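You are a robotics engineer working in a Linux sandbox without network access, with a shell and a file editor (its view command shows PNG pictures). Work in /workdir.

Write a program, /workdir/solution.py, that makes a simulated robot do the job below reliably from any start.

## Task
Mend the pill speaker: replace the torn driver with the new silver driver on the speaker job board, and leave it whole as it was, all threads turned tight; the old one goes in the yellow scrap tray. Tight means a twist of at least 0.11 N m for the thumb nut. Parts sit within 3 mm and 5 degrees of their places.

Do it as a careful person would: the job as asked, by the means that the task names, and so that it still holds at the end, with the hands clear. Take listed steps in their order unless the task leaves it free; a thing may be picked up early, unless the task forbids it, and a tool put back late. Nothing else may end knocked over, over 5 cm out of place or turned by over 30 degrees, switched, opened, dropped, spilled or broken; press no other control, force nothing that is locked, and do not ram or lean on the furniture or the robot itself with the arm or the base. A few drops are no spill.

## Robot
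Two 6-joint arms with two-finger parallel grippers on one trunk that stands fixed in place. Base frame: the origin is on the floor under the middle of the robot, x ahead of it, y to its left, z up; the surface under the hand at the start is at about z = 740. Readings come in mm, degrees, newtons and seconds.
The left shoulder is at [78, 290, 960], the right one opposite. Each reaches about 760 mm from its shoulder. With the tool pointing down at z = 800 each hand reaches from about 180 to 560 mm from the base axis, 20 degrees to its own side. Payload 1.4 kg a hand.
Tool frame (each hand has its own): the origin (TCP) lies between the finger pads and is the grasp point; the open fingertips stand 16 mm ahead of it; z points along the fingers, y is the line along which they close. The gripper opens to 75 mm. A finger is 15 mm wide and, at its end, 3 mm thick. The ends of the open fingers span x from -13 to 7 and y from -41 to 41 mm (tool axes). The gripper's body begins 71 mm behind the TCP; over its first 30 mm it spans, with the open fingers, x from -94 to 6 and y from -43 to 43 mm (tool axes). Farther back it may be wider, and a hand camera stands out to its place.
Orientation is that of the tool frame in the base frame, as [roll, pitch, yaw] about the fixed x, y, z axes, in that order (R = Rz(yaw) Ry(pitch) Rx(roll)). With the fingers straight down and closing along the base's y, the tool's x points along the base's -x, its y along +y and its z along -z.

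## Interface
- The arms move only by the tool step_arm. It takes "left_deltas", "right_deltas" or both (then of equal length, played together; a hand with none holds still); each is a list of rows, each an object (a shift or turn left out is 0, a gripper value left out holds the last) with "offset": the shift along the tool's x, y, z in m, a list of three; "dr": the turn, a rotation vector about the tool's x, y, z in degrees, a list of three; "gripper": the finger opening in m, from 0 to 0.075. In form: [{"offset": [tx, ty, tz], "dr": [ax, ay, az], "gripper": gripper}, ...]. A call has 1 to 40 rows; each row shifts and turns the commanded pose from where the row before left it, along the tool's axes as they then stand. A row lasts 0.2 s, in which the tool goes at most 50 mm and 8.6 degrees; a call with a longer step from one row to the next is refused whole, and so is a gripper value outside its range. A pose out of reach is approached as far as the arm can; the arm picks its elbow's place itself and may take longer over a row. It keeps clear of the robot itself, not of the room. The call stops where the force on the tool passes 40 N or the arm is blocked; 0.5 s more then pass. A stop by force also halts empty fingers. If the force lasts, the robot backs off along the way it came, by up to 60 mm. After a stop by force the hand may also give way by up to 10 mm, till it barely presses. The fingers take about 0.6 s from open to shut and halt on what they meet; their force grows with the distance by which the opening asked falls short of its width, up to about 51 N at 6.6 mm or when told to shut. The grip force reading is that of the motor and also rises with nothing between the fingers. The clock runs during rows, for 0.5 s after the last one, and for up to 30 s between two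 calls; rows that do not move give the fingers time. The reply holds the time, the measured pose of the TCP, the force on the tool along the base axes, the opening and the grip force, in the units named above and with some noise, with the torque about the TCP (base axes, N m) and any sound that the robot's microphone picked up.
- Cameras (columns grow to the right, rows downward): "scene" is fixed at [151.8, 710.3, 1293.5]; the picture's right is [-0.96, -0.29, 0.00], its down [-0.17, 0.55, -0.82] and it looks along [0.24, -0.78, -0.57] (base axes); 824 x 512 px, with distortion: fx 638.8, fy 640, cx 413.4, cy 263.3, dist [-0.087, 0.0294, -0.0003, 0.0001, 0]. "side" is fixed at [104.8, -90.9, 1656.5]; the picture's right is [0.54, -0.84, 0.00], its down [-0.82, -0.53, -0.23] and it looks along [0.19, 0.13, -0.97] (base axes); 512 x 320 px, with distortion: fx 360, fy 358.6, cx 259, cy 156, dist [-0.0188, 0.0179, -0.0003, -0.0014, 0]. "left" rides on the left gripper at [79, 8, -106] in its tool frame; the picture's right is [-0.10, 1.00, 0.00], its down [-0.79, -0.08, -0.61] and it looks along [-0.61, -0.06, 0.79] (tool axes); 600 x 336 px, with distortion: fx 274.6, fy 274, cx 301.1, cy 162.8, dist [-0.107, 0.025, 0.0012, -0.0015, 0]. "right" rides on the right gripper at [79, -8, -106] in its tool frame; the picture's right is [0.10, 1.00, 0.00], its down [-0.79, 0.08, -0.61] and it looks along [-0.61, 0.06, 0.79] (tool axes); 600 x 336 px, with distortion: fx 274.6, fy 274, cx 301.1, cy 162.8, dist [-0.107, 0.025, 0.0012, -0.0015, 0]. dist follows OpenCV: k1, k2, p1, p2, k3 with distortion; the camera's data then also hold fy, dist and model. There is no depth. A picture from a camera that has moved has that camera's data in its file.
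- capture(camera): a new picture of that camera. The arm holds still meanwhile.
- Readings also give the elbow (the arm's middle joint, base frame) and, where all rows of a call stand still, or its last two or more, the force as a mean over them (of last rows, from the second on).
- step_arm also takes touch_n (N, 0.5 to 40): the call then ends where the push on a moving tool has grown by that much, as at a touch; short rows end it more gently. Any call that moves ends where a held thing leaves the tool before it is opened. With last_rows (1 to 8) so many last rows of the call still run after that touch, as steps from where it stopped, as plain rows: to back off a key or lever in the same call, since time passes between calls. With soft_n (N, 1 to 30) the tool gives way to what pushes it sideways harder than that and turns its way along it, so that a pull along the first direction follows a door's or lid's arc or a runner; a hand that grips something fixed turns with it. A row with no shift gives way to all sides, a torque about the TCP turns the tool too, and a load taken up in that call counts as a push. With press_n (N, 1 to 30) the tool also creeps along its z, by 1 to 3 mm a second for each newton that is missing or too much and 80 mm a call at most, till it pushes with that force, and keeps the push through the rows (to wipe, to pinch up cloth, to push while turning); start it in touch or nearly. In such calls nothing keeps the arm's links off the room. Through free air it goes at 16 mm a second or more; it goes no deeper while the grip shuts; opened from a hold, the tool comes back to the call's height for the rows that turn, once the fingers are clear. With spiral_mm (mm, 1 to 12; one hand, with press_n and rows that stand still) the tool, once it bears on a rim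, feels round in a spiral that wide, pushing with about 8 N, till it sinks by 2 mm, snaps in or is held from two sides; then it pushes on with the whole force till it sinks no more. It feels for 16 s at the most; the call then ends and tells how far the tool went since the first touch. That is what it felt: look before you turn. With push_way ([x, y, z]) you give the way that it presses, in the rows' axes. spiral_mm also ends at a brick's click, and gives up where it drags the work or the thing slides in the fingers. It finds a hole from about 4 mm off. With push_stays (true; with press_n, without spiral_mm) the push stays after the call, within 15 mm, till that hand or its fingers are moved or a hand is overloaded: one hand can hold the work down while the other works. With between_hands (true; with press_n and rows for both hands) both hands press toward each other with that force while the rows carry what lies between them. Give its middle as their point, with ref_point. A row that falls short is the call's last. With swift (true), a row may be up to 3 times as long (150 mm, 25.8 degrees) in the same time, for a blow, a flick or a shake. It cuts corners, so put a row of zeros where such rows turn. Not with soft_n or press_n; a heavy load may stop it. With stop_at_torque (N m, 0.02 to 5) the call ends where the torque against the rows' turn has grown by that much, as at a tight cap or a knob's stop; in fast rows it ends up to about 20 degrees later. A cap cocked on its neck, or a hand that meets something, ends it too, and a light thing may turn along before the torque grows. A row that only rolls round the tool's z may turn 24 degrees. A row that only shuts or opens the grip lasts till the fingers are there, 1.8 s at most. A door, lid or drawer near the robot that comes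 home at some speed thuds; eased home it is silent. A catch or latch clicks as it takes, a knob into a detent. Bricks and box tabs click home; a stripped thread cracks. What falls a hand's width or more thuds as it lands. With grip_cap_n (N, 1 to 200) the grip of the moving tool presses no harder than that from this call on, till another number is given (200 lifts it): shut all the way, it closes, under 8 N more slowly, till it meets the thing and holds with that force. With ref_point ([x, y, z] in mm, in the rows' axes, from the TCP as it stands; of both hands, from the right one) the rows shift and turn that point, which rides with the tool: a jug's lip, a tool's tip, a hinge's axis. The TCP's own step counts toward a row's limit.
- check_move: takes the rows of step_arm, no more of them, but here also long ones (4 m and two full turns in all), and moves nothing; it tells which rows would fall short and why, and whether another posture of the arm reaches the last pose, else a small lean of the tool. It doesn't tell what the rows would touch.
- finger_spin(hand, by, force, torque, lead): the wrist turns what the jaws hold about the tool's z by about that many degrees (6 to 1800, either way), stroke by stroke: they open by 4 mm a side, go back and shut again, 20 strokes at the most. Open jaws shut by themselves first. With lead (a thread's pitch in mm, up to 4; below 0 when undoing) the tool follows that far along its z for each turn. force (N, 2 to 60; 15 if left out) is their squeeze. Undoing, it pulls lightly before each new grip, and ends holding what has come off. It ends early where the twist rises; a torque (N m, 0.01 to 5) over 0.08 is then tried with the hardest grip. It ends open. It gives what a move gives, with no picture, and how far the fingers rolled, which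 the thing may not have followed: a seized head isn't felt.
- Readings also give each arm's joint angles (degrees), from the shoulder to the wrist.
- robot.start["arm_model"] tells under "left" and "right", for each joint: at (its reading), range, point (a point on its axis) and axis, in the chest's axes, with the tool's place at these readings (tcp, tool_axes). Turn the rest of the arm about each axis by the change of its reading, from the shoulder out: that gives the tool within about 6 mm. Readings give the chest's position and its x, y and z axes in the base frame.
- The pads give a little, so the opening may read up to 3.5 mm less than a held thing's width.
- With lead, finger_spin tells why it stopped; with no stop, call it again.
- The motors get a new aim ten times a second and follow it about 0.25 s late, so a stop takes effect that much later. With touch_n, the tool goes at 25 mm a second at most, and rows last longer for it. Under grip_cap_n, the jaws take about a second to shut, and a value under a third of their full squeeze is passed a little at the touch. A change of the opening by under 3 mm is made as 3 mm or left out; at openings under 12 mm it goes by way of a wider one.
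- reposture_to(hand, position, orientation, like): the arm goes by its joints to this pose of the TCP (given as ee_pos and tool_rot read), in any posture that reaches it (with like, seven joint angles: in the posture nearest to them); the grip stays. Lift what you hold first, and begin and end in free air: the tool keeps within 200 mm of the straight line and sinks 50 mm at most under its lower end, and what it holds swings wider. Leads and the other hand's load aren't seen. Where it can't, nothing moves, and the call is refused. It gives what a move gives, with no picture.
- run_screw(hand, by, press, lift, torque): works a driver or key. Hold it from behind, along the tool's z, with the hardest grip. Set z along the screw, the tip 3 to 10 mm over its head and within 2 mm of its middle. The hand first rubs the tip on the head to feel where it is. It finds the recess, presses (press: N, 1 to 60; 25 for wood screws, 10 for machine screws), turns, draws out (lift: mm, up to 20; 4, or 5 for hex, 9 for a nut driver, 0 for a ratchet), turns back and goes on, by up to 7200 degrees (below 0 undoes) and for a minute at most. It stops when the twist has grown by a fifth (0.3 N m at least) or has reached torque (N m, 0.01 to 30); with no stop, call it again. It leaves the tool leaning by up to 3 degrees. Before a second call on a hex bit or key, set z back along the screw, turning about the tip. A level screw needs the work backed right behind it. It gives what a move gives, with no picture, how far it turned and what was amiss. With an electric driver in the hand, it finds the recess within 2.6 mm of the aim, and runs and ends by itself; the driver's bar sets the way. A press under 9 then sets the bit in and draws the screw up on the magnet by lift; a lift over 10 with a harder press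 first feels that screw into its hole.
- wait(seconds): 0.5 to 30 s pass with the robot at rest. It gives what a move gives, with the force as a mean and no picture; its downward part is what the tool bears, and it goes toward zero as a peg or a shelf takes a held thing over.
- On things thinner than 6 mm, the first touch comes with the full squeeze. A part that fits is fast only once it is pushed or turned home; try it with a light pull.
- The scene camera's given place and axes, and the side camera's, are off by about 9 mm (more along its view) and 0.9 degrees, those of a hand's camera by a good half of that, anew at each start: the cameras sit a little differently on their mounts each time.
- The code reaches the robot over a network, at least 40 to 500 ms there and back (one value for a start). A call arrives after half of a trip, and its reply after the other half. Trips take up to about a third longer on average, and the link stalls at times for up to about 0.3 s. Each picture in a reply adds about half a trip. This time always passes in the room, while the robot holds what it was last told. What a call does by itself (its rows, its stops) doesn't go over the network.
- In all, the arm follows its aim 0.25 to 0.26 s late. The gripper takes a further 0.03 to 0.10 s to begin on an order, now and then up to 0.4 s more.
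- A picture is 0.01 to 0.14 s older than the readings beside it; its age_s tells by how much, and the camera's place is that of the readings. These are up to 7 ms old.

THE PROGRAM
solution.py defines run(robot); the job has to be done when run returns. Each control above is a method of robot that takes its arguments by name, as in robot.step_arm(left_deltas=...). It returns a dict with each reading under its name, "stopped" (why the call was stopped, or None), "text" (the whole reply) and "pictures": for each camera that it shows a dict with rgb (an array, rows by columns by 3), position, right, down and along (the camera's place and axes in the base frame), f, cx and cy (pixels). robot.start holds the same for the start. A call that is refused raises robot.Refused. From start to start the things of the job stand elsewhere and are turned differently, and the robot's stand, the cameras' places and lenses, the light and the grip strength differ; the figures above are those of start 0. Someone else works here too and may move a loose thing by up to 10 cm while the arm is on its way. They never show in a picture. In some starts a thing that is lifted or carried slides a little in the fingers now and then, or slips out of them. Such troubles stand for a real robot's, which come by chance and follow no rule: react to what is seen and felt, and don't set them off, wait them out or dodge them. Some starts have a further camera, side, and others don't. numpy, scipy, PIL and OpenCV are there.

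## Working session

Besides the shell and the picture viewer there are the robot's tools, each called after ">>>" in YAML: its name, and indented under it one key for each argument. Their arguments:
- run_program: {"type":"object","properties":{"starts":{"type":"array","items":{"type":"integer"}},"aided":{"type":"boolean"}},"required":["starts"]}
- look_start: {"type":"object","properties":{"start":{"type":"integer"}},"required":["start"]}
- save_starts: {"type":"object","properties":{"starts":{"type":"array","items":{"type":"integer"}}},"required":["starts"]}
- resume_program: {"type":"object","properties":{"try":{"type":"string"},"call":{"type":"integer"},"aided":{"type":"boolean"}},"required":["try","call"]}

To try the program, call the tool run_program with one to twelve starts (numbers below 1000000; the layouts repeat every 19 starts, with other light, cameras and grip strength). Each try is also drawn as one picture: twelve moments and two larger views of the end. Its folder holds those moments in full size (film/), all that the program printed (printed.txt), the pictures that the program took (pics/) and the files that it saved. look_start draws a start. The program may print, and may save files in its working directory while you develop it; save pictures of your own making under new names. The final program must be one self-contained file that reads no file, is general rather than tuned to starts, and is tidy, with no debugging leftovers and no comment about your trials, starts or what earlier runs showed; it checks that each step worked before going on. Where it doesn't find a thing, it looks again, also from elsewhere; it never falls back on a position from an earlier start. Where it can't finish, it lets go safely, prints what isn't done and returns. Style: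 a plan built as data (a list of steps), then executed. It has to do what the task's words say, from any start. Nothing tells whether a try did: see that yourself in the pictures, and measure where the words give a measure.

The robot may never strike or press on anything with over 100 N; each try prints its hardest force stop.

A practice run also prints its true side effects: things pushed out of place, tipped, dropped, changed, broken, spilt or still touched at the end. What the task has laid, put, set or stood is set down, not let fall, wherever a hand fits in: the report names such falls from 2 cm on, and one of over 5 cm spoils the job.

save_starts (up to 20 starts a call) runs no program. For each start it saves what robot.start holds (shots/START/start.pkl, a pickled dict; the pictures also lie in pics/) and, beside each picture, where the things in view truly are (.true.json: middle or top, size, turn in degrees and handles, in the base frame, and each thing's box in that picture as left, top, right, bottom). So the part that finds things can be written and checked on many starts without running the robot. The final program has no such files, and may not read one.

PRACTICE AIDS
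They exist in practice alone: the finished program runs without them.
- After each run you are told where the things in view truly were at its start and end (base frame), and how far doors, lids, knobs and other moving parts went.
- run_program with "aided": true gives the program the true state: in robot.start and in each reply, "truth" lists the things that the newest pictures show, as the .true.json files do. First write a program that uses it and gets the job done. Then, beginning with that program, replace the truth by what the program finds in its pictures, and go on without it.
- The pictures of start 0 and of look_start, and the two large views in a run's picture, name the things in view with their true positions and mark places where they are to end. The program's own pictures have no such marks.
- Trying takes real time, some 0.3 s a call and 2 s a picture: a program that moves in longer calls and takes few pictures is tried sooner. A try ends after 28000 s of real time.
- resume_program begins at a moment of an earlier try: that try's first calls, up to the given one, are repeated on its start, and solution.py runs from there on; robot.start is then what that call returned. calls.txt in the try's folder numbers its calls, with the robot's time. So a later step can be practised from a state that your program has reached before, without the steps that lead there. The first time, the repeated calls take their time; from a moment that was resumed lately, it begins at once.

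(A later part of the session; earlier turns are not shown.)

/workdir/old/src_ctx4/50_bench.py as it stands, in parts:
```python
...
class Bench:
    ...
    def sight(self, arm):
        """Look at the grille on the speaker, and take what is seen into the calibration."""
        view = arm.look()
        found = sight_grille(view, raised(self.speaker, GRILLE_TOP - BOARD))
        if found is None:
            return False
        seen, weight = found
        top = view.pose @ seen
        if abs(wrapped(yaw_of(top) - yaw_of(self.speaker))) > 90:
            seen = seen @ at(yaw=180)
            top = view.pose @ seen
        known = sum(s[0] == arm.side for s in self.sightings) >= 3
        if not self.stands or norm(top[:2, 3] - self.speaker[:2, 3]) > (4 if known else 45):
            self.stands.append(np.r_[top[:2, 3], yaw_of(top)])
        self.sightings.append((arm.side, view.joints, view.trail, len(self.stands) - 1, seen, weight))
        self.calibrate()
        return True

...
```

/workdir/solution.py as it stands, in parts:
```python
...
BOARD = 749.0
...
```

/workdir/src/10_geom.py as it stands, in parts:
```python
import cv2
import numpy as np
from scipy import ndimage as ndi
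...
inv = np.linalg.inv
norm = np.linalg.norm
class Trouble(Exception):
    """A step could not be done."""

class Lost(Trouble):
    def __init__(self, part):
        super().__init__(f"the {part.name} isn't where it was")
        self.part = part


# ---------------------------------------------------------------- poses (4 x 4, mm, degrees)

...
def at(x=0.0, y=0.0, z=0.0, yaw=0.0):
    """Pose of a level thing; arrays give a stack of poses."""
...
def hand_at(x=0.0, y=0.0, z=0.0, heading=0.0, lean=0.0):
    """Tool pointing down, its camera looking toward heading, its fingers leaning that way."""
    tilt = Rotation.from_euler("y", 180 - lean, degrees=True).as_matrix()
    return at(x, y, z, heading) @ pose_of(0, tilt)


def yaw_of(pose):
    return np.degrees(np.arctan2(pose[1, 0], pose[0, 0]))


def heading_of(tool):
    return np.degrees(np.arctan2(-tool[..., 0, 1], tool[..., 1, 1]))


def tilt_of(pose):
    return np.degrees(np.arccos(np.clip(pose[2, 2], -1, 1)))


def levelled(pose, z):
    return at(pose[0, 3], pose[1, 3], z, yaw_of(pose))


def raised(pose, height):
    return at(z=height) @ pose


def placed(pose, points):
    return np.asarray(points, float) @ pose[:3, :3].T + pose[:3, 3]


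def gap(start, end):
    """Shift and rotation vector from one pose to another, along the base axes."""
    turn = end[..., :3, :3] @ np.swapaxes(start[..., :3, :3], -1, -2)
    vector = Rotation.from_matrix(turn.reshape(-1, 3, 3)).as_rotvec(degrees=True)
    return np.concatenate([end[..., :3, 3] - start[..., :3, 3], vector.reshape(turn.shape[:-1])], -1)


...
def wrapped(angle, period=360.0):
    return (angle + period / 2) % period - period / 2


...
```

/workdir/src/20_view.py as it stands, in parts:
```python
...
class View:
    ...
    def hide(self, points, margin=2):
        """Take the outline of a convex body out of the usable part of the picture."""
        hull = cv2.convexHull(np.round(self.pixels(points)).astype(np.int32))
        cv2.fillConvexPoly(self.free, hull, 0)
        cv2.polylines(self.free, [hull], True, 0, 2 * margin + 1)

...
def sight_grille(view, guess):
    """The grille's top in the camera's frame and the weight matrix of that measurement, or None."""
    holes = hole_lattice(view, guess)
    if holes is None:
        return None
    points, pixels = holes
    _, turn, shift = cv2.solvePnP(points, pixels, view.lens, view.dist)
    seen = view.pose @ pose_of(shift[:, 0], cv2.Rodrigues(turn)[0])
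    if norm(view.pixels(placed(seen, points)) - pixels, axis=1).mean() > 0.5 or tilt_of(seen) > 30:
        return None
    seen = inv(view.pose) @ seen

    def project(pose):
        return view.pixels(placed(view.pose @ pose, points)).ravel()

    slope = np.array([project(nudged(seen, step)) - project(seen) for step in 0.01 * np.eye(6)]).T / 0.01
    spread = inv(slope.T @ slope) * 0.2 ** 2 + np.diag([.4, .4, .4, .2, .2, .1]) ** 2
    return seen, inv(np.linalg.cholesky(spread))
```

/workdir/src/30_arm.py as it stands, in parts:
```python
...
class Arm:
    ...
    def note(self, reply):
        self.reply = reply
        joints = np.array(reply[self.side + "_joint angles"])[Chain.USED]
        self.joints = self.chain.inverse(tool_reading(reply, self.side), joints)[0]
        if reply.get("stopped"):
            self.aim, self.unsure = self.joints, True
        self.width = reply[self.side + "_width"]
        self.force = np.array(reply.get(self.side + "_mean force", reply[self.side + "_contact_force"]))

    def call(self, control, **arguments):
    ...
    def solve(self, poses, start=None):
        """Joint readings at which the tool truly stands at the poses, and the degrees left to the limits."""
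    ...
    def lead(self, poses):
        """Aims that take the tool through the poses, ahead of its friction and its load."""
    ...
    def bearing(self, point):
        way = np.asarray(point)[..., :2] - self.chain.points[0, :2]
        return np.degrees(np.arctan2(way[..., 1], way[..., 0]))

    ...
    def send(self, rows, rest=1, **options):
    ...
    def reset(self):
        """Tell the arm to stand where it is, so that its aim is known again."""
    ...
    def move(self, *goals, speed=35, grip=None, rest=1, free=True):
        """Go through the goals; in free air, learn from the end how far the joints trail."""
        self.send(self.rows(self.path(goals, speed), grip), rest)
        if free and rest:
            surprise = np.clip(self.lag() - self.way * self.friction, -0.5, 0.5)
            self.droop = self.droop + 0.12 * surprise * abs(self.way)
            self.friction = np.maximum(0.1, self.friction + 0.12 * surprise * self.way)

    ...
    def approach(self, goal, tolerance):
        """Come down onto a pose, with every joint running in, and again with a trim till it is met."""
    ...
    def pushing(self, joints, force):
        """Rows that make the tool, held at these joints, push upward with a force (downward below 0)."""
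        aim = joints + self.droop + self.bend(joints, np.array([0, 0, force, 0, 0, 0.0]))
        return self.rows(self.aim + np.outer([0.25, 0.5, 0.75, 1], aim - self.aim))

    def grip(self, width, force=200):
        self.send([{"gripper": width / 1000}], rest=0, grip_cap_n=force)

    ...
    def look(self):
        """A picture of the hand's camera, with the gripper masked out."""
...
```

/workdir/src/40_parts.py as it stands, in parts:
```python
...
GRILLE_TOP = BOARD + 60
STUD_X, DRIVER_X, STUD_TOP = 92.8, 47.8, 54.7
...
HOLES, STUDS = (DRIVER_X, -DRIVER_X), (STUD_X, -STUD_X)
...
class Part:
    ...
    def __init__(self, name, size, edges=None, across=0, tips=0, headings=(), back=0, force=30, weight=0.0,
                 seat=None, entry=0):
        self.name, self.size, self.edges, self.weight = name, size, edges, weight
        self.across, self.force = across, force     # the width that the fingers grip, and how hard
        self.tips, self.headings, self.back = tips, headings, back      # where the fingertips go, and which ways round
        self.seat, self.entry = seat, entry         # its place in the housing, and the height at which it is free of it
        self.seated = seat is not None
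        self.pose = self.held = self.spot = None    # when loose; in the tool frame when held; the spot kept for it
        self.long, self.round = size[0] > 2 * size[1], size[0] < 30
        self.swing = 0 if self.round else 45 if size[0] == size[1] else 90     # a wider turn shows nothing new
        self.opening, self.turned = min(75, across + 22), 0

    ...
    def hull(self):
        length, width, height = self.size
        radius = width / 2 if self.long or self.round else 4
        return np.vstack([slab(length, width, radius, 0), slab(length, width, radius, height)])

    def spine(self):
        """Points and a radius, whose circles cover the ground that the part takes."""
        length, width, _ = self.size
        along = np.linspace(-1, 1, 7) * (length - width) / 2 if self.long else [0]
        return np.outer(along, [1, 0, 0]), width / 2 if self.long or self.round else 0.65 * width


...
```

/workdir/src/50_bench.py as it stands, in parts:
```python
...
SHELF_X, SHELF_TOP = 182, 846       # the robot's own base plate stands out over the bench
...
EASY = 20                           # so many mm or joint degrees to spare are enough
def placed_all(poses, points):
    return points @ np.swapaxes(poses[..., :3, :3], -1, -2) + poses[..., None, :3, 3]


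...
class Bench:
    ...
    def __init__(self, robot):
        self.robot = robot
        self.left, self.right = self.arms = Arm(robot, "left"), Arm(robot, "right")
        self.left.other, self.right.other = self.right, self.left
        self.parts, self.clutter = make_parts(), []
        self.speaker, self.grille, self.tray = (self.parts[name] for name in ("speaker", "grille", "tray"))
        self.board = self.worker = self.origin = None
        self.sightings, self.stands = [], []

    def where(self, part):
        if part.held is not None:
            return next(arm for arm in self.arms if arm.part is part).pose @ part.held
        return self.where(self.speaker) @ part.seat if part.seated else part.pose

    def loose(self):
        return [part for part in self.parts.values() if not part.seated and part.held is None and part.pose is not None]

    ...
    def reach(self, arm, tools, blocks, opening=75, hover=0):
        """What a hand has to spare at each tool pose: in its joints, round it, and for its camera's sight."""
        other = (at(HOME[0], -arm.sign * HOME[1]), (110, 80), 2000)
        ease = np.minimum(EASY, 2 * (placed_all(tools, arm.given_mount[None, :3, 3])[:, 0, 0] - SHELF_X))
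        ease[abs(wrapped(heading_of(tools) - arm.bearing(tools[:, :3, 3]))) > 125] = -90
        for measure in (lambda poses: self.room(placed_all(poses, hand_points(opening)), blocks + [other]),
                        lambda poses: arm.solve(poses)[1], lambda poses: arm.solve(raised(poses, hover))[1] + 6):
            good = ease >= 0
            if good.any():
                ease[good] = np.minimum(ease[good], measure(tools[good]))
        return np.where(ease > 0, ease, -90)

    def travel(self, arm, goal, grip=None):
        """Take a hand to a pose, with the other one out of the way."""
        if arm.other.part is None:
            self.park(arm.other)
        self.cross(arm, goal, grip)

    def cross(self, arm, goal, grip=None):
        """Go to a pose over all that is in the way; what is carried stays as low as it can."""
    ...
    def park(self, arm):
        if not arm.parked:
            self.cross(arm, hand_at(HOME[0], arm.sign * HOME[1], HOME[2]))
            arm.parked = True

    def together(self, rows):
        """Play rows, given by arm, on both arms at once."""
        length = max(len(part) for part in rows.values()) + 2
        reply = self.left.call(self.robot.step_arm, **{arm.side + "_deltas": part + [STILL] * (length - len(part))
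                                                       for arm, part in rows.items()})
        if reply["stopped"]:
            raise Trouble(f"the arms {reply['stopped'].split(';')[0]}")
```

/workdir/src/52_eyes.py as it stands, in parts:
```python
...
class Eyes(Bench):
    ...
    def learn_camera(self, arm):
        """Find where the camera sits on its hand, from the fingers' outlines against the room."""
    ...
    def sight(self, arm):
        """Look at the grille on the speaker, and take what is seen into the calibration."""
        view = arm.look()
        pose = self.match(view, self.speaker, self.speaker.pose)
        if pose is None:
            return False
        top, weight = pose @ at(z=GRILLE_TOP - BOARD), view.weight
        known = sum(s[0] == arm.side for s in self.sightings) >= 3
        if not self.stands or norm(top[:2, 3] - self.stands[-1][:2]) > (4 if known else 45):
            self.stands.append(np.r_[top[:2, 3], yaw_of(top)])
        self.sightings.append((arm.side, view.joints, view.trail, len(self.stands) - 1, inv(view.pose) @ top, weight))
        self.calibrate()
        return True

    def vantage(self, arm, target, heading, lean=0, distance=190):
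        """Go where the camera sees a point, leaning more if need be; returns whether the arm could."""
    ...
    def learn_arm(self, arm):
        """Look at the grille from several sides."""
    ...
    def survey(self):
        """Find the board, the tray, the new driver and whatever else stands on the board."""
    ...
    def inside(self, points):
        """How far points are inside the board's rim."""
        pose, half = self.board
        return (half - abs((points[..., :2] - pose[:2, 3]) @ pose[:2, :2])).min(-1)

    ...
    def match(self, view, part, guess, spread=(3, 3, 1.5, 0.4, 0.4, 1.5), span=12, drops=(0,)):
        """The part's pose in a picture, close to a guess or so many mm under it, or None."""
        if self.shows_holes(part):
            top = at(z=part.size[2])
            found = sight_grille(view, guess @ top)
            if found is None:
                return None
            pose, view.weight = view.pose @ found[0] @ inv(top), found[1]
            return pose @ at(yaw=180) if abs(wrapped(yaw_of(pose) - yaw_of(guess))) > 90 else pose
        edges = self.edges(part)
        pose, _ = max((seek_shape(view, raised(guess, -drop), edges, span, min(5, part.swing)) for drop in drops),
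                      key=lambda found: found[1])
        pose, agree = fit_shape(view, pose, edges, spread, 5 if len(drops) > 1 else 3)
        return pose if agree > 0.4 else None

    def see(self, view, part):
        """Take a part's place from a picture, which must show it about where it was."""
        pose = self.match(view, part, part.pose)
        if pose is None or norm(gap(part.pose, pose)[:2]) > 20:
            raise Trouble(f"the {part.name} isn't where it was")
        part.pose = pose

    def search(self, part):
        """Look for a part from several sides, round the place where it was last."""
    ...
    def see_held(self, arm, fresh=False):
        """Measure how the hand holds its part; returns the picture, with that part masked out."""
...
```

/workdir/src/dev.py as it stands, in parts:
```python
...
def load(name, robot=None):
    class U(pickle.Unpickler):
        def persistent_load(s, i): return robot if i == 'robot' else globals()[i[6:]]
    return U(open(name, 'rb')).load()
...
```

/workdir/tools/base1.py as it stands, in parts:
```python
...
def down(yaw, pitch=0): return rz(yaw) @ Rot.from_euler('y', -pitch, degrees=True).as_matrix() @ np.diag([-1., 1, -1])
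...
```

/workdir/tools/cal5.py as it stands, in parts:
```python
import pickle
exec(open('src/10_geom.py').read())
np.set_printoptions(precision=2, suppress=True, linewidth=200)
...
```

```bash
cd /workdir && python - <<'EOF'
s=open('src/52_eyes.py').read()
s=s.replace('''        view = arm.look()
        pose = self.match(view, self.speaker, self.speaker.pose)
        if pose is None:
            return False
        top, weight = pose @ at(z=GRILLE_TOP - BOARD), view.weight
''','''        view = arm.look()
        found = sight_grille(view, levelled(self.speaker.pose, GRILLE_TOP))
        if found is None:
            return False
        top, weight = found
''')
s=s.replace('''            if found is None:
                return None
            pose, view.weight = view.pose @ found[0] @ inv(top), found[1]
            return pose @ at(yaw=180) if abs(wrapped(yaw_of(pose) - yaw_of(guess))) > 90 else pose
''','''            return None if found is None else found[0] @ inv(top)
''')
open('src/52_eyes.py','w').write(s)
s=open('src/20_view.py').read()
s=s.replace('''    """The grille's top in the camera's frame and the weight matrix of that measurement, or None."""''','''    """The pose of the grille's top and that measurement's weight matrix in the camera's frame, or None."""''')
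s=s.replace('''    return seen, inv(np.linalg.cholesky(spread))''','''    top = view.pose @ seen
    return top @ at(yaw=180 * (top[:2, 0] @ guess[:2, 0] < 0)), inv(np.linalg.cholesky(spread))''')
open('src/20_view.py','w').write(s)
s=open('src/50_bench.py').read()
s=s.replace("[:, 0, 0] - SHELF_X))","[:, 0, 0] - SHELF_X + 12))")
s=s.replace("self.board = self.worker = self.origin = None","self.board = self.worker = self.place = self.origin = None")
open('src/50_bench.py','w').write(s)
s=open('src/40_parts.py').read()
s=s.replace("self.opening, self.turned = min(75, across + 22), 0","self.opening, self.hover = min(75, across + 22), max(40, size[2] - tips + 18)\n        self.rise = 0.0                             # how far up its thread a nut is")
open('src/40_parts.py','w').write(s)
s=open('src/10_geom.py').read()
a=s.index('class Lost'); b=s.index('# ---------------------------------------------------------------- poses')
s=s[:a]+s[b:]
s=s.replace("import cv2\n","from collections import namedtuple\n\nimport cv2\n",1)
s=s.replace("np.arctan2(pose[1, 0], pose[0, 0])","np.arctan2(pose[..., 1, 0], pose[..., 0, 0])")
open('src/10_geom.py','w').write(s)
EOF
cat > src/55_plan.py <<'EOF'


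# ---------------------------------------------------------------- choosing places, arms and grasps

Way = namedtuple("Way", "ease arm grasp pose")
HOLD, PULL = hand_at(-35, 0, 17, 0, 36), hand_at(35, 0, 51, 180, 45)    # the two hands at the grille, on the speaker


def effort(start, poses):
    """What a carry from a pose to each of some poses costs, in units of ease."""
    return norm(poses[:, :2, 3] - start[:2, 3], axis=1) / 80 + abs(wrapped(yaw_of(poses) - yaw_of(start))) / 60


class Planner(Eyes):
    """Where the speaker is worked on, where its parts wait, and which hand takes them how."""

    def __init__(self, robot):
        super().__init__(robot)
        self.pending = [self.parts[name] for name in ("grille", "gasket", "plate", "torn driver", "new driver",
                                                      "first nut", "second nut")]     # these may yet need a spot

    def spots(self, part, blocks):
        """The free poses for a part on the board, and the room round each."""
        (pose, half), step = self.board, 15 if part.long else 20
        grid = np.meshgrid(*(np.arange(-size, size, step) for size in half), np.arange(0, 360, 15 if part.long else 30))
        poses, (spine, radius) = pose @ at(grid[0].ravel(), grid[1].ravel(), 0, grid[2].ravel()), part.spine()
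        points = placed_all(poses, spine)
        room = np.minimum(self.room(points, blocks) - radius, self.inside(points).min(-1) - radius + 12)
        return poses[room > 4], room[room > 4]

    def ways(self, part, poses, host=None):
        """For each arm and grasp that can hold a part at one of the poses, in a host or on the board: the best."""
        blocks, housed, found = self.blocks(part, host), host is self.speaker, {}
        for arm in [self.worker] if housed else self.arms:
            for heading in part.headings:
                for lean in (0,) if housed else (0, 15, 28):
                    grasp = part.grasp(heading, lean)
                    ease = self.reach(arm, poses @ grasp, blocks, part.opening, part.hover) - lean / 4
                    if housed and "driver" in part.name:
                        ease[abs(wrapped(heading_of(poses @ grasp) - yaw_of(host.pose), 180)) > 45] = -90
                    if ease.max() > -10:
                        found[arm.side, heading, lean] = Way(ease.max(), arm, grasp, poses[ease.argmax()])
        return found

    def takers(self, part):
        """The ways of taking a part from where it is."""
        if part is self.grille and part.seated:
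            _, holder, frame = self.pull()
            return {"pull": Way(EASY, holder.other, inv(self.where(part)) @ frame @ PULL, None)}
        return self.ways(part, self.where(part)[None], self.speaker if self.housed(part) else None)

    def givers(self, part):
        """The ways of bringing a part to where it belongs in the end."""
        if part.name == "torn driver":
            return self.ways(part, self.tray.pose @ at(z=4, yaw=np.arange(0, 360, 30)), self.tray)
        seat = self.parts["torn driver"].seat if part.seat is None else part.seat
        turns = [0] if part.long else np.arange(0, 360, 90)
        return self.ways(part, self.speaker.pose @ seat @ at(yaw=turns), self.speaker)

    def resting_place(self, part, takers, givers):
        """The best spot that one of the takers reaches and one of the givers too, as a way; None if there is none."""
        blocks = self.blocks(part, kept=True)
        spots, room = self.spots(part, blocks)
        if not (len(spots) and takers and givers):
            return None
        tables = {}
        for key, way in {**takers, **givers}.items():
            tables[key] = self.reach(way.arm, spots @ way.grasp, blocks, part.opening, part.hover)
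        there, onward = (np.array([np.minimum(way.ease, tables[key]) for key, way in ways.items()])
                         for ways in (takers, givers))
        ease = np.minimum(room, np.minimum(there.max(0), onward.max(0)))
        best = (ease + (room.clip(0, 45) + there.max(0) + onward.max(0)) / 8 - effort(self.where(part), spots)).argmax()
        way = list(takers.values())[there[:, best].argmax()]
        return way._replace(ease=ease[best], pose=spots[best]) if ease[best] > -10 else None

    @staticmethod
    def direct(takers, givers):
        """The best way that both takes a part and brings it to its place, or None."""
        shared = [way._replace(ease=min(way.ease, takers[key].ease)) for key, way in givers.items() if key in takers]
        return max(shared, key=lambda way: way.ease, default=None)

    def allot(self):
        """Keep a spot for each part that will need one; returns the ease of the tightest."""
        routes = [(part, self.takers(part), self.givers(part)) for part in self.pending]
        for part in self.pending:
            part.spot = None
        for _ in range(2):
            eases = [EASY]
            for part, takers, givers in routes:
                way = self.direct(takers, givers) if "driver" in part.name else None
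                if way is None or way.ease < 6:
                    way = self.resting_place(part, takers, givers)
                    part.spot = None if way is None else way.pose
                    eases.append(-90 if way is None else way.ease if part.long else way.ease + 10)
            if min(eases) >= EASY - 2 or min(eases) < -10:
                break
        return min(eases)

    def pulls(self, places):
        """For either arm as the holder: the ease of drawing the grille off at each place, and the frames for it."""
        blocks = self.blocks(self.speaker)
        for holder in self.arms:
            frames = places @ at(yaw=180 * (places[:, 1, 0] * holder.sign > 0))
            yield np.minimum(self.reach(holder, frames @ HOLD, blocks, hover=62),
                             self.reach(holder.other, frames @ PULL, blocks, hover=50)), holder, frames

    def pull(self):
        options = [(ease[0], holder, frames[0]) for ease, holder, frames in self.pulls(self.speaker.pose[None])]
        return max(options, key=lambda option: (option[0] > 0) * (30 * (option[1] is self.holder) + option[0]))

    def carries(self, places):
        """For each place, the best way of carrying the speaker there, and its ease."""
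        speaker, blocks = self.speaker, self.blocks(self.speaker)
        ways = [way for way in self.takers(speaker).values() if way.arm.learned]
        table = np.array([np.minimum(way.ease, self.reach(way.arm, places @ way.grasp, blocks, hover=speaker.hover))
                          for way in ways] + [np.full(len(places), -90)])
        return [(ways + [None])[index] for index in table.argmax(0)], table.max(0)

    def choose_place(self):
        """Choose the place for the speaker, the arm that works in it, and the spots for its parts."""
        start, blocks = self.speaker.pose, self.blocks(self.speaker)
        places, room = self.spots(self.speaker, blocks)
        near = abs(wrapped(yaw_of(places) - yaw_of(start))) < 70
        places, room = np.vstack([start[None], places[near]]), np.r_[EASY, room[near]]
        costs = effort(start, places) + 3 * (np.arange(len(places)) > 0)
        room[1:] = np.minimum(room[1:], self.carries(places[1:])[1] + 12)
        studs = placed_all(places, np.array([[x, 0, 63] for x in STUDS])).reshape(-1, 3)
        pulls = [(ease, holder) for ease, holder, _ in self.pulls(places)] if self.grille in self.pending else [(EASY, None)]
        options = []
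        for worker in self.arms:
            sweeps = self.reach(worker, hand_at(*studs.T, worker.bearing(studs)), blocks, 36, 47).reshape(-1, 2).min(1)
            for ease, holder in pulls:
                ease = np.minimum(np.minimum(room, sweeps), ease)
                options += [(ease[k] - costs[k], ease[k], k, worker, holder) for k in np.nonzero(ease > 3)[0]]
        tried = []
        for bound, ease, k, self.worker, self.holder in sorted(options, key=lambda option: -option[0]):
            if len(tried) == 14 or tried and bound < max(item[0] for item in tried) + 1:
                break
            if not any(effort(place, places[k:k + 1])[0] < 0.6 and roles == (self.worker, self.holder)
                       for _, place, roles in tried):
                self.speaker.pose = places[k]
                tried.append((min(ease, self.allot()) - costs[k], places[k], (self.worker, self.holder)))
        if tried:
            score, self.speaker.pose, (self.worker, self.holder) = max(tried, key=lambda item: item[0])
            self.allot()
        place, self.speaker.pose = self.speaker.pose, start
        if not tried or score < -30:
            raise Trouble("there is no room to work on the speaker")
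        return place
EOF
sed -i 's/self.board = self.worker = self.place = self.origin = None/self.board = self.worker = self.holder = self.place = self.origin = None/' src/50_bench.py
cat > src/60_skills.py <<'EOF'


# ---------------------------------------------------------------- handling

SWEEP = np.cumsum([0, 8, 16] + [22] * 8 + [16, 10, 5, 2.0])
SWEEP = SWEEP / SWEEP[-1]
HALF_STROKE, PITCH, THREAD = 108, 0.8, 5.0
TIGHT = 0.2     # N m


class Hands(Planner):
    """Taking, setting down and fitting parts."""

    def pick(self, part, way):
        """Look at a part, grip it and lift it free."""
        arm, housed = way.arm, self.housed(part)
        for _ in range(3):
            before = self.where(part)
            self.travel(arm, raised(before @ way.grasp, part.hover), grip=part.opening)
            self.see(arm.look(), self.speaker if part.seated else part)
            if norm(gap(before, self.where(part))[:2]) < 6:
                break
        pose = self.where(part)
        goal, on_board = pose @ way.grasp, part.tips <= 0 and not housed
        arm.approach(raised(goal, max(18, part.hover - 14 if part.size[2] > 30 else 0)), 1.5)
        arm.onward(arm.pose[2, 3] - goal[2, 3] + 6 * on_board, 5)
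        if arm.pose[2, 3] - goal[2, 3] > 5:
            raise Trouble(f"the fingers meet something beside the {part.name}")
        self.close_on(arm, part)
        part.held = inv(arm.pose) @ pose
        part.held[1, 3] -= placed(part.held, [0, 0, part.tips + 8])[1]
        if part.round and on_board and tilt_of(-goal) < 5:
            part.held[2, 3] = 16
        arm.part, part.seated = part, False
        self.see_held(arm, fresh=True)
        arm.load[2] = part.weight
        arm.move(raised(arm.pose, part.entry + 12 if housed else 8 if part is self.speaker else 16), speed=4, free=False)

    @staticmethod
    def close_on(arm, part):
        arm.grip(0, part.force)
        if not -3.5 < arm.width - part.across < 2:
            raise Trouble(f"the fingers missed the {part.name}")

    def let_go(self, arm, part):
        """Open, rise, and take a picture of the part."""
        arm.load[:] = 0
        arm.part = part.held = None
        arm.send([{"gripper": min(75, part.across + 10) / 1000}], rest=0)
        tool = arm.pose
        arm.move(raised(tool, part.size[2] - part.tips + 12), speed=8, rest=0)
        if tilt_of(-tool) < 30:
            arm.move(raised(tool, part.hover + 3), grip=part.opening)
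        else:
            top = placed(self.where(part), [0, 0, part.size[2]])
            any(self.vantage(arm, top, arm.bearing(top) + swing) for swing in (0, 40, -40))
        return arm.look()

    def put(self, arm, spot, host=None):
        """Set the held part down at a pose, on the board or in a host."""
        part = arm.part
        self.travel(arm, raised(spot @ inv(part.held), 10 if part is self.speaker else 22))
        view = self.see_held(arm)
        if host is not None:
            before = host.pose
            self.see(view, host)
            spot = host.pose @ inv(before) @ spot
        goal = spot @ inv(part.held)
        arm.move(raised(goal, 8), speed=6)
        arm.load[2] = -1.5
        arm.move(raised(goal, -2), speed=3, free=False)
        if arm.pose[2, 3] - goal[2, 3] > (6 if part.edges else 14):
            self.clutter.append((spot, np.array(part.size[:2]) / 2, self.where(part)[2, 3]))
            raise Trouble(f"something lies under the {part.name}")
        part.pose, part.spot = levelled(self.where(part), spot[2, 3]), None
        self.pending = [other for other in self.pending if other is not part]
        self.see(self.let_go(arm, part), part)

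    def set_aside(self, arm):
        """Set the held part down where it can be taken up again."""
        part = arm.part
        taker = {"held": Way(EASY, arm, inv(part.held), None)}
        way = self.resting_place(part, taker, part is not self.speaker and self.givers(part) or taker)
        if way is None:
            raise Trouble(f"there is no room for the {part.name}")
        self.put(arm, way.pose)

    def fetch(self, part):
        """Take a part so that it can go where it belongs, changing hand or grasp on the board if need be."""
        for _ in range(3):
            takers, givers = self.takers(part), self.givers(part)
            way = self.direct(takers, givers)
            relay = self.resting_place(part, takers, givers) if way is None or way.ease < 6 else None
            if way is not None and (relay is None or relay.ease < way.ease + 4):
                self.pick(part, way)
                return way
            if relay is None:
                break
            self.pick(part, relay)
            self.set_aside(relay.arm)
        raise Trouble(f"no hand can bring the {part.name} to its place")

    def carry_speaker(self, place):
        (way,), ease = self.carries(place[None])
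        if ease[0] < -10:
            raise Trouble("no hand can move the speaker")
        self.pick(self.speaker, way)
        self.put(way.arm, place)

    def insert(self, arm, seat, entry):
        """Lower the held part onto a pose in the housing; it is free of the housing entry mm higher."""
        part, clear = arm.part, max(entry + 8, STUD_TOP + 12 - seat[2, 3])

        def goal():
            return self.speaker.pose @ seat @ inv(part.held)

        def height():
            return arm.pose[2, 3] - goal()[2, 3]

        for _ in range(4):
            hover = raised(goal(), clear)
            if abs(wrapped(heading_of(hover) - yaw_of(self.speaker.pose), 180)) < 45 and not part.round:
                aside = max((hover @ at(-10, side * 62, -10) for side in (1, -1)), key=lambda pose: arm.solve(pose)[1])
            else:
                aside = hover @ at(30 + part.size[1] / 2, 0, -10)
            self.travel(arm, aside)
            self.see(self.see_held(arm), self.speaker)
            arm.move(raised(goal(), clear + 5), speed=15)
            arm.approach(raised(goal(), entry + 4), 0.5)
            self.see_held(arm)
            arm.onward(height() + 3)
            for radius in (0, 1.2, 2.2, 3.2):
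                if height() < entry / 2:
                    return
                middle = raised(goal(), height())
                arm.load[2] = part.weight - 3
                arm.move(*[at(radius * np.cos(angle), radius * np.sin(angle)) @ middle
                           for angle in np.linspace(0, 2 * np.pi, 13 if radius else 1)], speed=3, free=False)
            if height() < entry / 2:
                return
            arm.load[2] = part.weight
            arm.move(raised(arm.pose, 15), speed=5, free=False)
        raise Trouble(f"the {part.name} doesn't go into its place")

    def fit(self, part):
        """Fetch a part, put it into its seat and see that it sits there."""
        way = self.fetch(part)
        arm, seat = way.arm, part.seat @ at(yaw=90 * round(yaw_of(inv(self.speaker.pose @ part.seat) @ way.pose) / 90))
        self.insert(arm, seat, part.entry)
        arm.load[2] = part.weight - 5
        arm.move(self.speaker.pose @ seat @ inv(part.held), speed=3, free=False)
        part.pose = self.where(part)
        if part is self.grille:
            arm.part, part.held, part.seated = None, None, True
            self.press(arm)
            self.let_go(arm, part)
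            return
        view = self.let_go(arm, part)
        self.see(view, part)
        miss = gap(self.speaker.pose @ seat, part.pose)
        if norm(miss[:3]) > 3 or norm(miss[3:]) > 4:
            raise Trouble(f"the {part.name} doesn't sit right")
        part.seated = True

    # -- the grille

    @staticmethod
    def press(arm):
        joints = arm.joints
        for force in (12, 22, 31, 15, 2):
            arm.send(arm.pushing(joints, -force))

    def pull_grille(self):
        """One hand keeps the housing down while the other draws the grille off; returns that arm."""
        grille, (_, holder, _) = self.grille, self.pull()
        puller, top = holder.other, placed(self.speaker.pose, [0, 0, 60])
        any(self.vantage(self.worker, top, self.worker.bearing(top) + swing, 0, 160) for swing in (0, 40, -40))
        self.see(self.worker.look(), self.speaker)
        frame = levelled(self.pull()[2], BOARD)
        self.park(puller)
        for arm, pose in ((holder, frame @ HOLD), (puller, frame @ PULL)):
            self.cross(arm, raised(pose, 62 if arm is holder else 45), grip=75)
            arm.approach(raised(pose, 56 if arm is holder else 30), 2)
            arm.move(pose, speed=10, free=False)
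            if norm(gap(pose, arm.pose)[:3]) > 7:
                raise Trouble("the fingers meet something beside the speaker")
        for arm in (holder, puller):
            self.close_on(arm, grille)
        held_at, pulled_at, before = holder.joints, puller.joints, puller.pose
        for force in range(8, 34, 3):
            self.together({holder: holder.pushing(held_at, -min(force + 8, 33)), puller: puller.pushing(pulled_at, force)})
            if puller.pose[2, 3] > before[2, 3] + 7:
                break
        came = puller.pose[2, 3] > before[2, 3] + 7
        self.together({holder: holder.pushing(held_at, 0), puller: puller.pushing(puller.joints, 3 * came)})
        if not came:
            raise Trouble("the grille doesn't come off")
        holder.grip(75)
        holder.move(frame @ at(-45, 0, 30) @ HOLD, frame @ at(-90, 0, 110) @ HOLD, speed=15, free=False)
        self.park(holder)
        puller.load[2] = grille.weight
        puller.move(raised(frame @ PULL, 50), speed=8, free=False)
        if puller.pose[2, 3] < before[2, 3] + 41:
            puller.move(before, speed=6, free=False)
            raise Trouble("the housing comes up with the grille")
        grille.held, grille.seated, puller.part = inv(before) @ self.where(grille), False, grille
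        return puller

    def press_home(self):
        """See how high the ends of the grille stand, and press on it till it is down."""
        arm, speaker = self.worker, self.speaker
        for _ in range(5):
            top = placed(speaker.pose, [0, 0, 60])
            any(self.vantage(arm, top, arm.bearing(top) + swing, 0, 160) for swing in (0, 40, -40))
            self.see(arm.look(), speaker)
            ends = placed(speaker.pose, [[100, 0, 0], [-100, 0, 0]])[:, 2] - BOARD
            if ends.max() < 2:
                return
            spot = placed(speaker.pose, [np.clip(15 * (ends[0] - ends[1]), -60, 60), 0, 76])
            goal = hand_at(*spot, arm.bearing(spot))
            self.travel(arm, raised(goal, 25), grip=0)
            arm.move(raised(goal, -3), speed=5, free=False)
            self.press(arm)
            arm.move(raised(goal, 30), speed=8)
        raise Trouble("the grille doesn't go home")

    # -- nuts

    def nut_centre(self, nut):
        return placed(self.where(nut), [0, 0, 18 + np.clip(nut.rise, 0, THREAD)])

    def stroke(self, arm, nut, swing, grip, step=None, bias=np.zeros(3), **options):
        """Set the grip, then turn the hand about a nut till it is so far off the arm's bearing, swiftly or by steps."""
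        centre = self.nut_centre(nut)
        facing = arm.bearing(centre)
        first = wrapped(heading_of(arm.pose) - facing)
        shares = np.linspace(0, 1, int(abs(swing - first) / step) + 2) if step else SWEEP
        if grip < nut.across:
            nut.rise += PITCH * (swing - first) / 360
        shift = self.nut_centre(nut) + bias - centre
        poses = [hand_at(*centre + shift * share, facing + first + (swing - first) * share) for share in shares]
        rows = [{"gripper": grip / 1000}] + arm.rows(arm.lead(poses)[1:], swift=not step)
        return arm.send(rows, rest=0, **(options if step else {"swift": True}))

    def see_nut(self, arm, nut):
        """See a nut on its stud; the speaker is taken to have moved with it."""
        guess = raised(self.where(nut), np.clip(nut.rise, 0, THREAD))
        pose = self.match(arm.look(), nut, guess, (3, 3, 0.01, 0, 0, 0))
        if pose is None:
            raise Trouble(f"the {nut.name} isn't on its stud")
        self.speaker.pose = at(*(pose - guess)[:2, 3]) @ self.speaker.pose

    def over_nut(self, arm, nut, swing):
        """Put the open fingers round a nut on its stud."""
        facing = arm.bearing(self.nut_centre(nut))
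        self.travel(arm, hand_at(*self.nut_centre(nut) + [0, 0, 45], facing), grip=36)
        self.see(arm.look(), self.speaker)
        arm.move(hand_at(*self.nut_centre(nut) + [0, 0, 27], facing + swing))
        self.see_nut(arm, nut)
        goal = hand_at(*self.nut_centre(nut), facing + swing)
        arm.move(raised(goal, 12), goal, speed=8)

    def swing_back(self, arm, nut, swing, bias):
        """Open, turn back and see the nut again; returns the bias that lands the next swing on it."""
        self.stroke(arm, nut, swing, 36, bias=bias)
        self.see_nut(arm, nut)
        return np.clip(bias - 0.6 * (arm.pose[:3, 3] - self.nut_centre(nut)), -6, 6)

    def comes_off(self, arm, nut):
        """Lift the gripped nut, and see whether the plate stays behind."""
        here, speaker = arm.pose, self.speaker
        held = inv(here) @ at(*here[:2, 3], self.nut_centre(nut)[2] - 18)
        self.see(arm.look(), speaker)
        for lift in (26, 34):
            arm.move(raised(here, lift), speed=5, free=False)
            view = arm.look()
            view.hide(placed(view.tool @ held, nut.hull()), 4)
            pose = self.match(view, speaker, speaker.pose)
            if arm.pose[2, 3] > here[2, 3] + 16:
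                if pose is None or norm(gap(speaker.pose, pose)[:3]) > 5 or arm.width < nut.across - 2.5:
                    break
                nut.held, nut.seated, arm.part = held, False, nut
                self.see_held(arm, fresh=True)
                return True
        arm.move(here, speed=4, free=False)
        return False

    def unscrew(self, nut):
        """Turn a nut off its stud; returns the arm that holds it."""
        arm, bias = self.worker, np.array([0, 0, 2.0])
        self.over_nut(arm, nut, -HALF_STROKE)
        for _ in range(18):
            self.stroke(arm, nut, HALF_STROKE, 17)
            if nut.rise > THREAD and self.comes_off(arm, nut):
                return arm
            bias = self.swing_back(arm, nut, -HALF_STROKE, bias)
        raise Trouble(f"the {nut.name} doesn't come off")

    def start_nut(self, nut):
        """Fetch a nut, set it on its stud and turn it onto the thread under a light push."""
        arm = self.fetch(nut).arm
        heading = arm.bearing((self.speaker.pose @ nut.seat)[:3, 3]) + HALF_STROKE - 8
        self.insert(arm, nut.seat @ at(z=THREAD, yaw=heading - heading_of(self.speaker.pose @ inv(nut.held))), THREAD)
        arm.load[2], arm.part = -2, None
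        nut.held, nut.seated, nut.rise = None, True, THREAD
        self.stroke(arm, nut, -HALF_STROKE, 17, 7)
        arm.load[2] = 0

    def screw(self, nut):
        """Turn a nut down its stud till it is tight."""
        arm, bias, idle = self.worker, np.array([0, 0, 2.0]), [0.1]
        if nut.seated:
            self.over_nut(arm, nut, HALF_STROKE)
        else:
            self.start_nut(nut)
            bias = self.swing_back(arm, nut, HALF_STROKE, bias)
        for _ in range(20):
            if nut.rise > 0.95:
                self.stroke(arm, nut, -HALF_STROKE, 17)
                idle.append(arm.twist)
            else:
                arm.grip(0, 40)
                if self.stroke(arm, nut, 32 - HALF_STROKE, 0, 5, stop_at_torque=0.1) and self.tighten(arm, np.median(idle)):
                    self.let_go(arm, nut)
                    return self.see_nut(arm, nut)
            bias = self.swing_back(arm, nut, HALF_STROKE, bias)
        raise Trouble(f"the {nut.name} doesn't get tight")

    @staticmethod
    def tighten(arm, idle):
        """Turn on in small steps till the twist is there."""
        for _ in range(8):
            start = arm.pose
            arm.send(arm.rows(arm.lead([start @ at(yaw=turn) for turn in (0, 2, 4)])[1:]))
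            if arm.twist - idle > TIGHT:
                return True
        return False
EOF
cat > src/70_job.py <<'EOF'


# ---------------------------------------------------------------- the job

class Job(Hands):
    """The steps. Each goes on from whatever state it finds, so that it can be tried again."""

    def learn_cameras(self):
        for arm in self.arms:
            if arm.mount is arm.given_mount:
                self.learn_camera(arm)
                self.park(arm)

    def get_ready(self):
        """Have the speaker at a good place, and both arms calibrated."""
        if self.origin is None:
            self.origin = self.speaker.pose
        if self.place is None or effort(self.place, self.speaker.pose[None])[0] > 0.45:
            place = self.choose_place()
            if effort(place, self.speaker.pose[None])[0] > 0.05:
                self.carry_speaker(place)
            self.place = self.speaker.pose
        for arm in self.arms:
            if not arm.learned:
                self.learn_arm(arm)
                self.survey()
                self.allot()

    def take_out(self, part):
        if part.seated or self.housed(part):
            self.get_ready()
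            if part.seated and part is self.grille:
                arm = self.pull_grille()
            elif part.seated and part.round:
                arm = self.unscrew(part)
            else:
                way = self.resting_place(part, self.takers(part), self.givers(part))
                if way is None:
                    raise Trouble(f"there is no room for the {part.name}")
                self.pick(part, way)
                arm = way.arm
            self.set_aside(arm)

    def in_tray(self, part):
        return not part.seated and (abs(placed(inv(self.tray.pose), part.pose[:3, 3])[:2]) < [34, 27]).all()

    def scrap(self, part):
        if not self.in_tray(part):
            if part.seated:
                self.get_ready()
            way = self.fetch(part)
            self.put(way.arm, way.pose, self.tray)
        if not self.in_tray(part):
            raise Trouble(f"the {part.name} isn't in the tray")

    def put_in(self, part):
        self.get_ready()
        if part.round:
            self.screw(part)
        elif not part.seated:
            self.fit(part)
        if part is self.grille:
            self.press_home()

    def put_back(self):
        """Stand the speaker where it was found, or as near to that as there is room."""
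        places, room = self.spots(self.speaker, self.blocks(self.speaker))
        places = np.vstack([self.origin[None], places[effort(self.origin, places) < 1.5]])
        free = self.room(placed_all(places, self.speaker.spine()[0]), self.blocks(self.speaker)) > 32
        costs = effort(self.origin, places) + 9 * ~(free & (self.carries(places)[1] > -10))
        if effort(self.origin, self.speaker.pose[None])[0] > costs.min() + 0.3:
            self.carry_speaker(places[costs.argmin()])

    def stand_clear(self):
        for arm in self.arms:
            self.park(arm)

    def free_hands(self):
        """Set down what the hands still hold, and take them off the work."""
        for arm in self.arms:
            part = arm.part
            arm.load[:] = 0
            arm.reset()
            if part is not None:
                arm.grip(0, part.force)
                if arm.width < part.across - 6:
                    part.pose, part.held, arm.part = self.where(part), None, None
                else:
                    arm.load[2] = part.weight
            elif not arm.parked:
                arm.grip(min(75, arm.width + 14))
        for arm in self.arms:
            if arm.pose[2, 3] < GRILLE_TOP + 25:
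                arm.move(raised(arm.pose, 25 if arm.part else GRILLE_TOP + 30 - arm.pose[2, 3]), speed=8, free=False)
        for arm in self.arms:
            if arm.part is not None:
                self.set_aside(arm)

    def regroup(self):
        """After a trouble: free the hands, and see anew where everything is."""
        self.free_hands()
        if self.origin is not None:
            for part in self.loose():
                if part is not self.tray:
                    self.search(part)
            self.survey()

    def attempt(self, action, *arguments, tries=6):
        for count in range(tries):
            try:
                if count:
                    self.regroup()
                action(self, *arguments)
                return True
            except (Trouble, self.robot.Refused) as trouble:
                print(f"    trouble: {trouble}")
        return False


PLAN = [
    ("find where the cameras sit on the hands", Job.learn_cameras),
    ("find the speaker", Job.find_speaker),
    ("find the board, the tray and the new driver", Job.survey),
    ("bring the speaker within reach of both arms", Job.get_ready),
    ("pull the grille off", Job.take_out, "grille"),
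    ("unscrew the first thumb nut", Job.take_out, "first nut"),
    ("unscrew the second thumb nut", Job.take_out, "second nut"),
    ("take the clamp plate out", Job.take_out, "plate"),
    ("take the gasket out", Job.take_out, "gasket"),
    ("see which driver is torn", Job.tell_drivers_apart),
    ("put the torn driver into the scrap tray", Job.scrap, "torn driver"),
    ("put the new driver in", Job.put_in, "new driver"),
    ("put the gasket back", Job.put_in, "gasket"),
    ("put the clamp plate back", Job.put_in, "plate"),
    ("screw the second thumb nut tight", Job.put_in, "second nut"),
    ("screw the first thumb nut tight", Job.put_in, "first nut"),
    ("press the grille on", Job.put_in, "grille"),
    ("stand the speaker where it was", Job.put_back),
    ("take the hands clear", Job.stand_clear),
]


def run(robot):
    job = Job(robot)
    for index, (words, action, *names) in enumerate(PLAN):
        print(words)
        if not job.attempt(action, *[job.parts[name] for name in names]):
            job.attempt(Job.free_hands, tries=1)
            job.attempt(Job.stand_clear, tries=1)
            print("not done: " + "; ".join(step[0] for step in PLAN[index:]))
            return
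    print("the speaker is mended")
EOF
python - <<'EOF'
s=open('/workdir/src/30_arm.py').read()
s=s.replace('''        self.force = np.array(reply.get(self.side + "_mean force", reply[self.side + "_contact_force"]))
''','''        self.twist = reply[self.side + "_moment"][2]
''').replace("        self.reply = reply\n","")
open('/workdir/src/30_arm.py','w').write(s)
EOF
grep -n "aside = hover" old/src_ctx4/60_skills.py; sed -n 1,12p runs/026_start0/calls.txt | cut -c1-200
```

```text
199:                aside = hover @ at(-30 - part.size[1] / 2, 0, -10)
1 3.3 s step_arm
2 3.5 s capture
3 5.5 s step_arm
4 5.8 s capture
5 7.6 s step_arm
6 7.8 s capture
7 9.8 s step_arm
8 10.1 s capture
9 13.2 s step_arm
10 16.5 s step_arm
11 16.8 s capture
12 18.8 s step_arm
```

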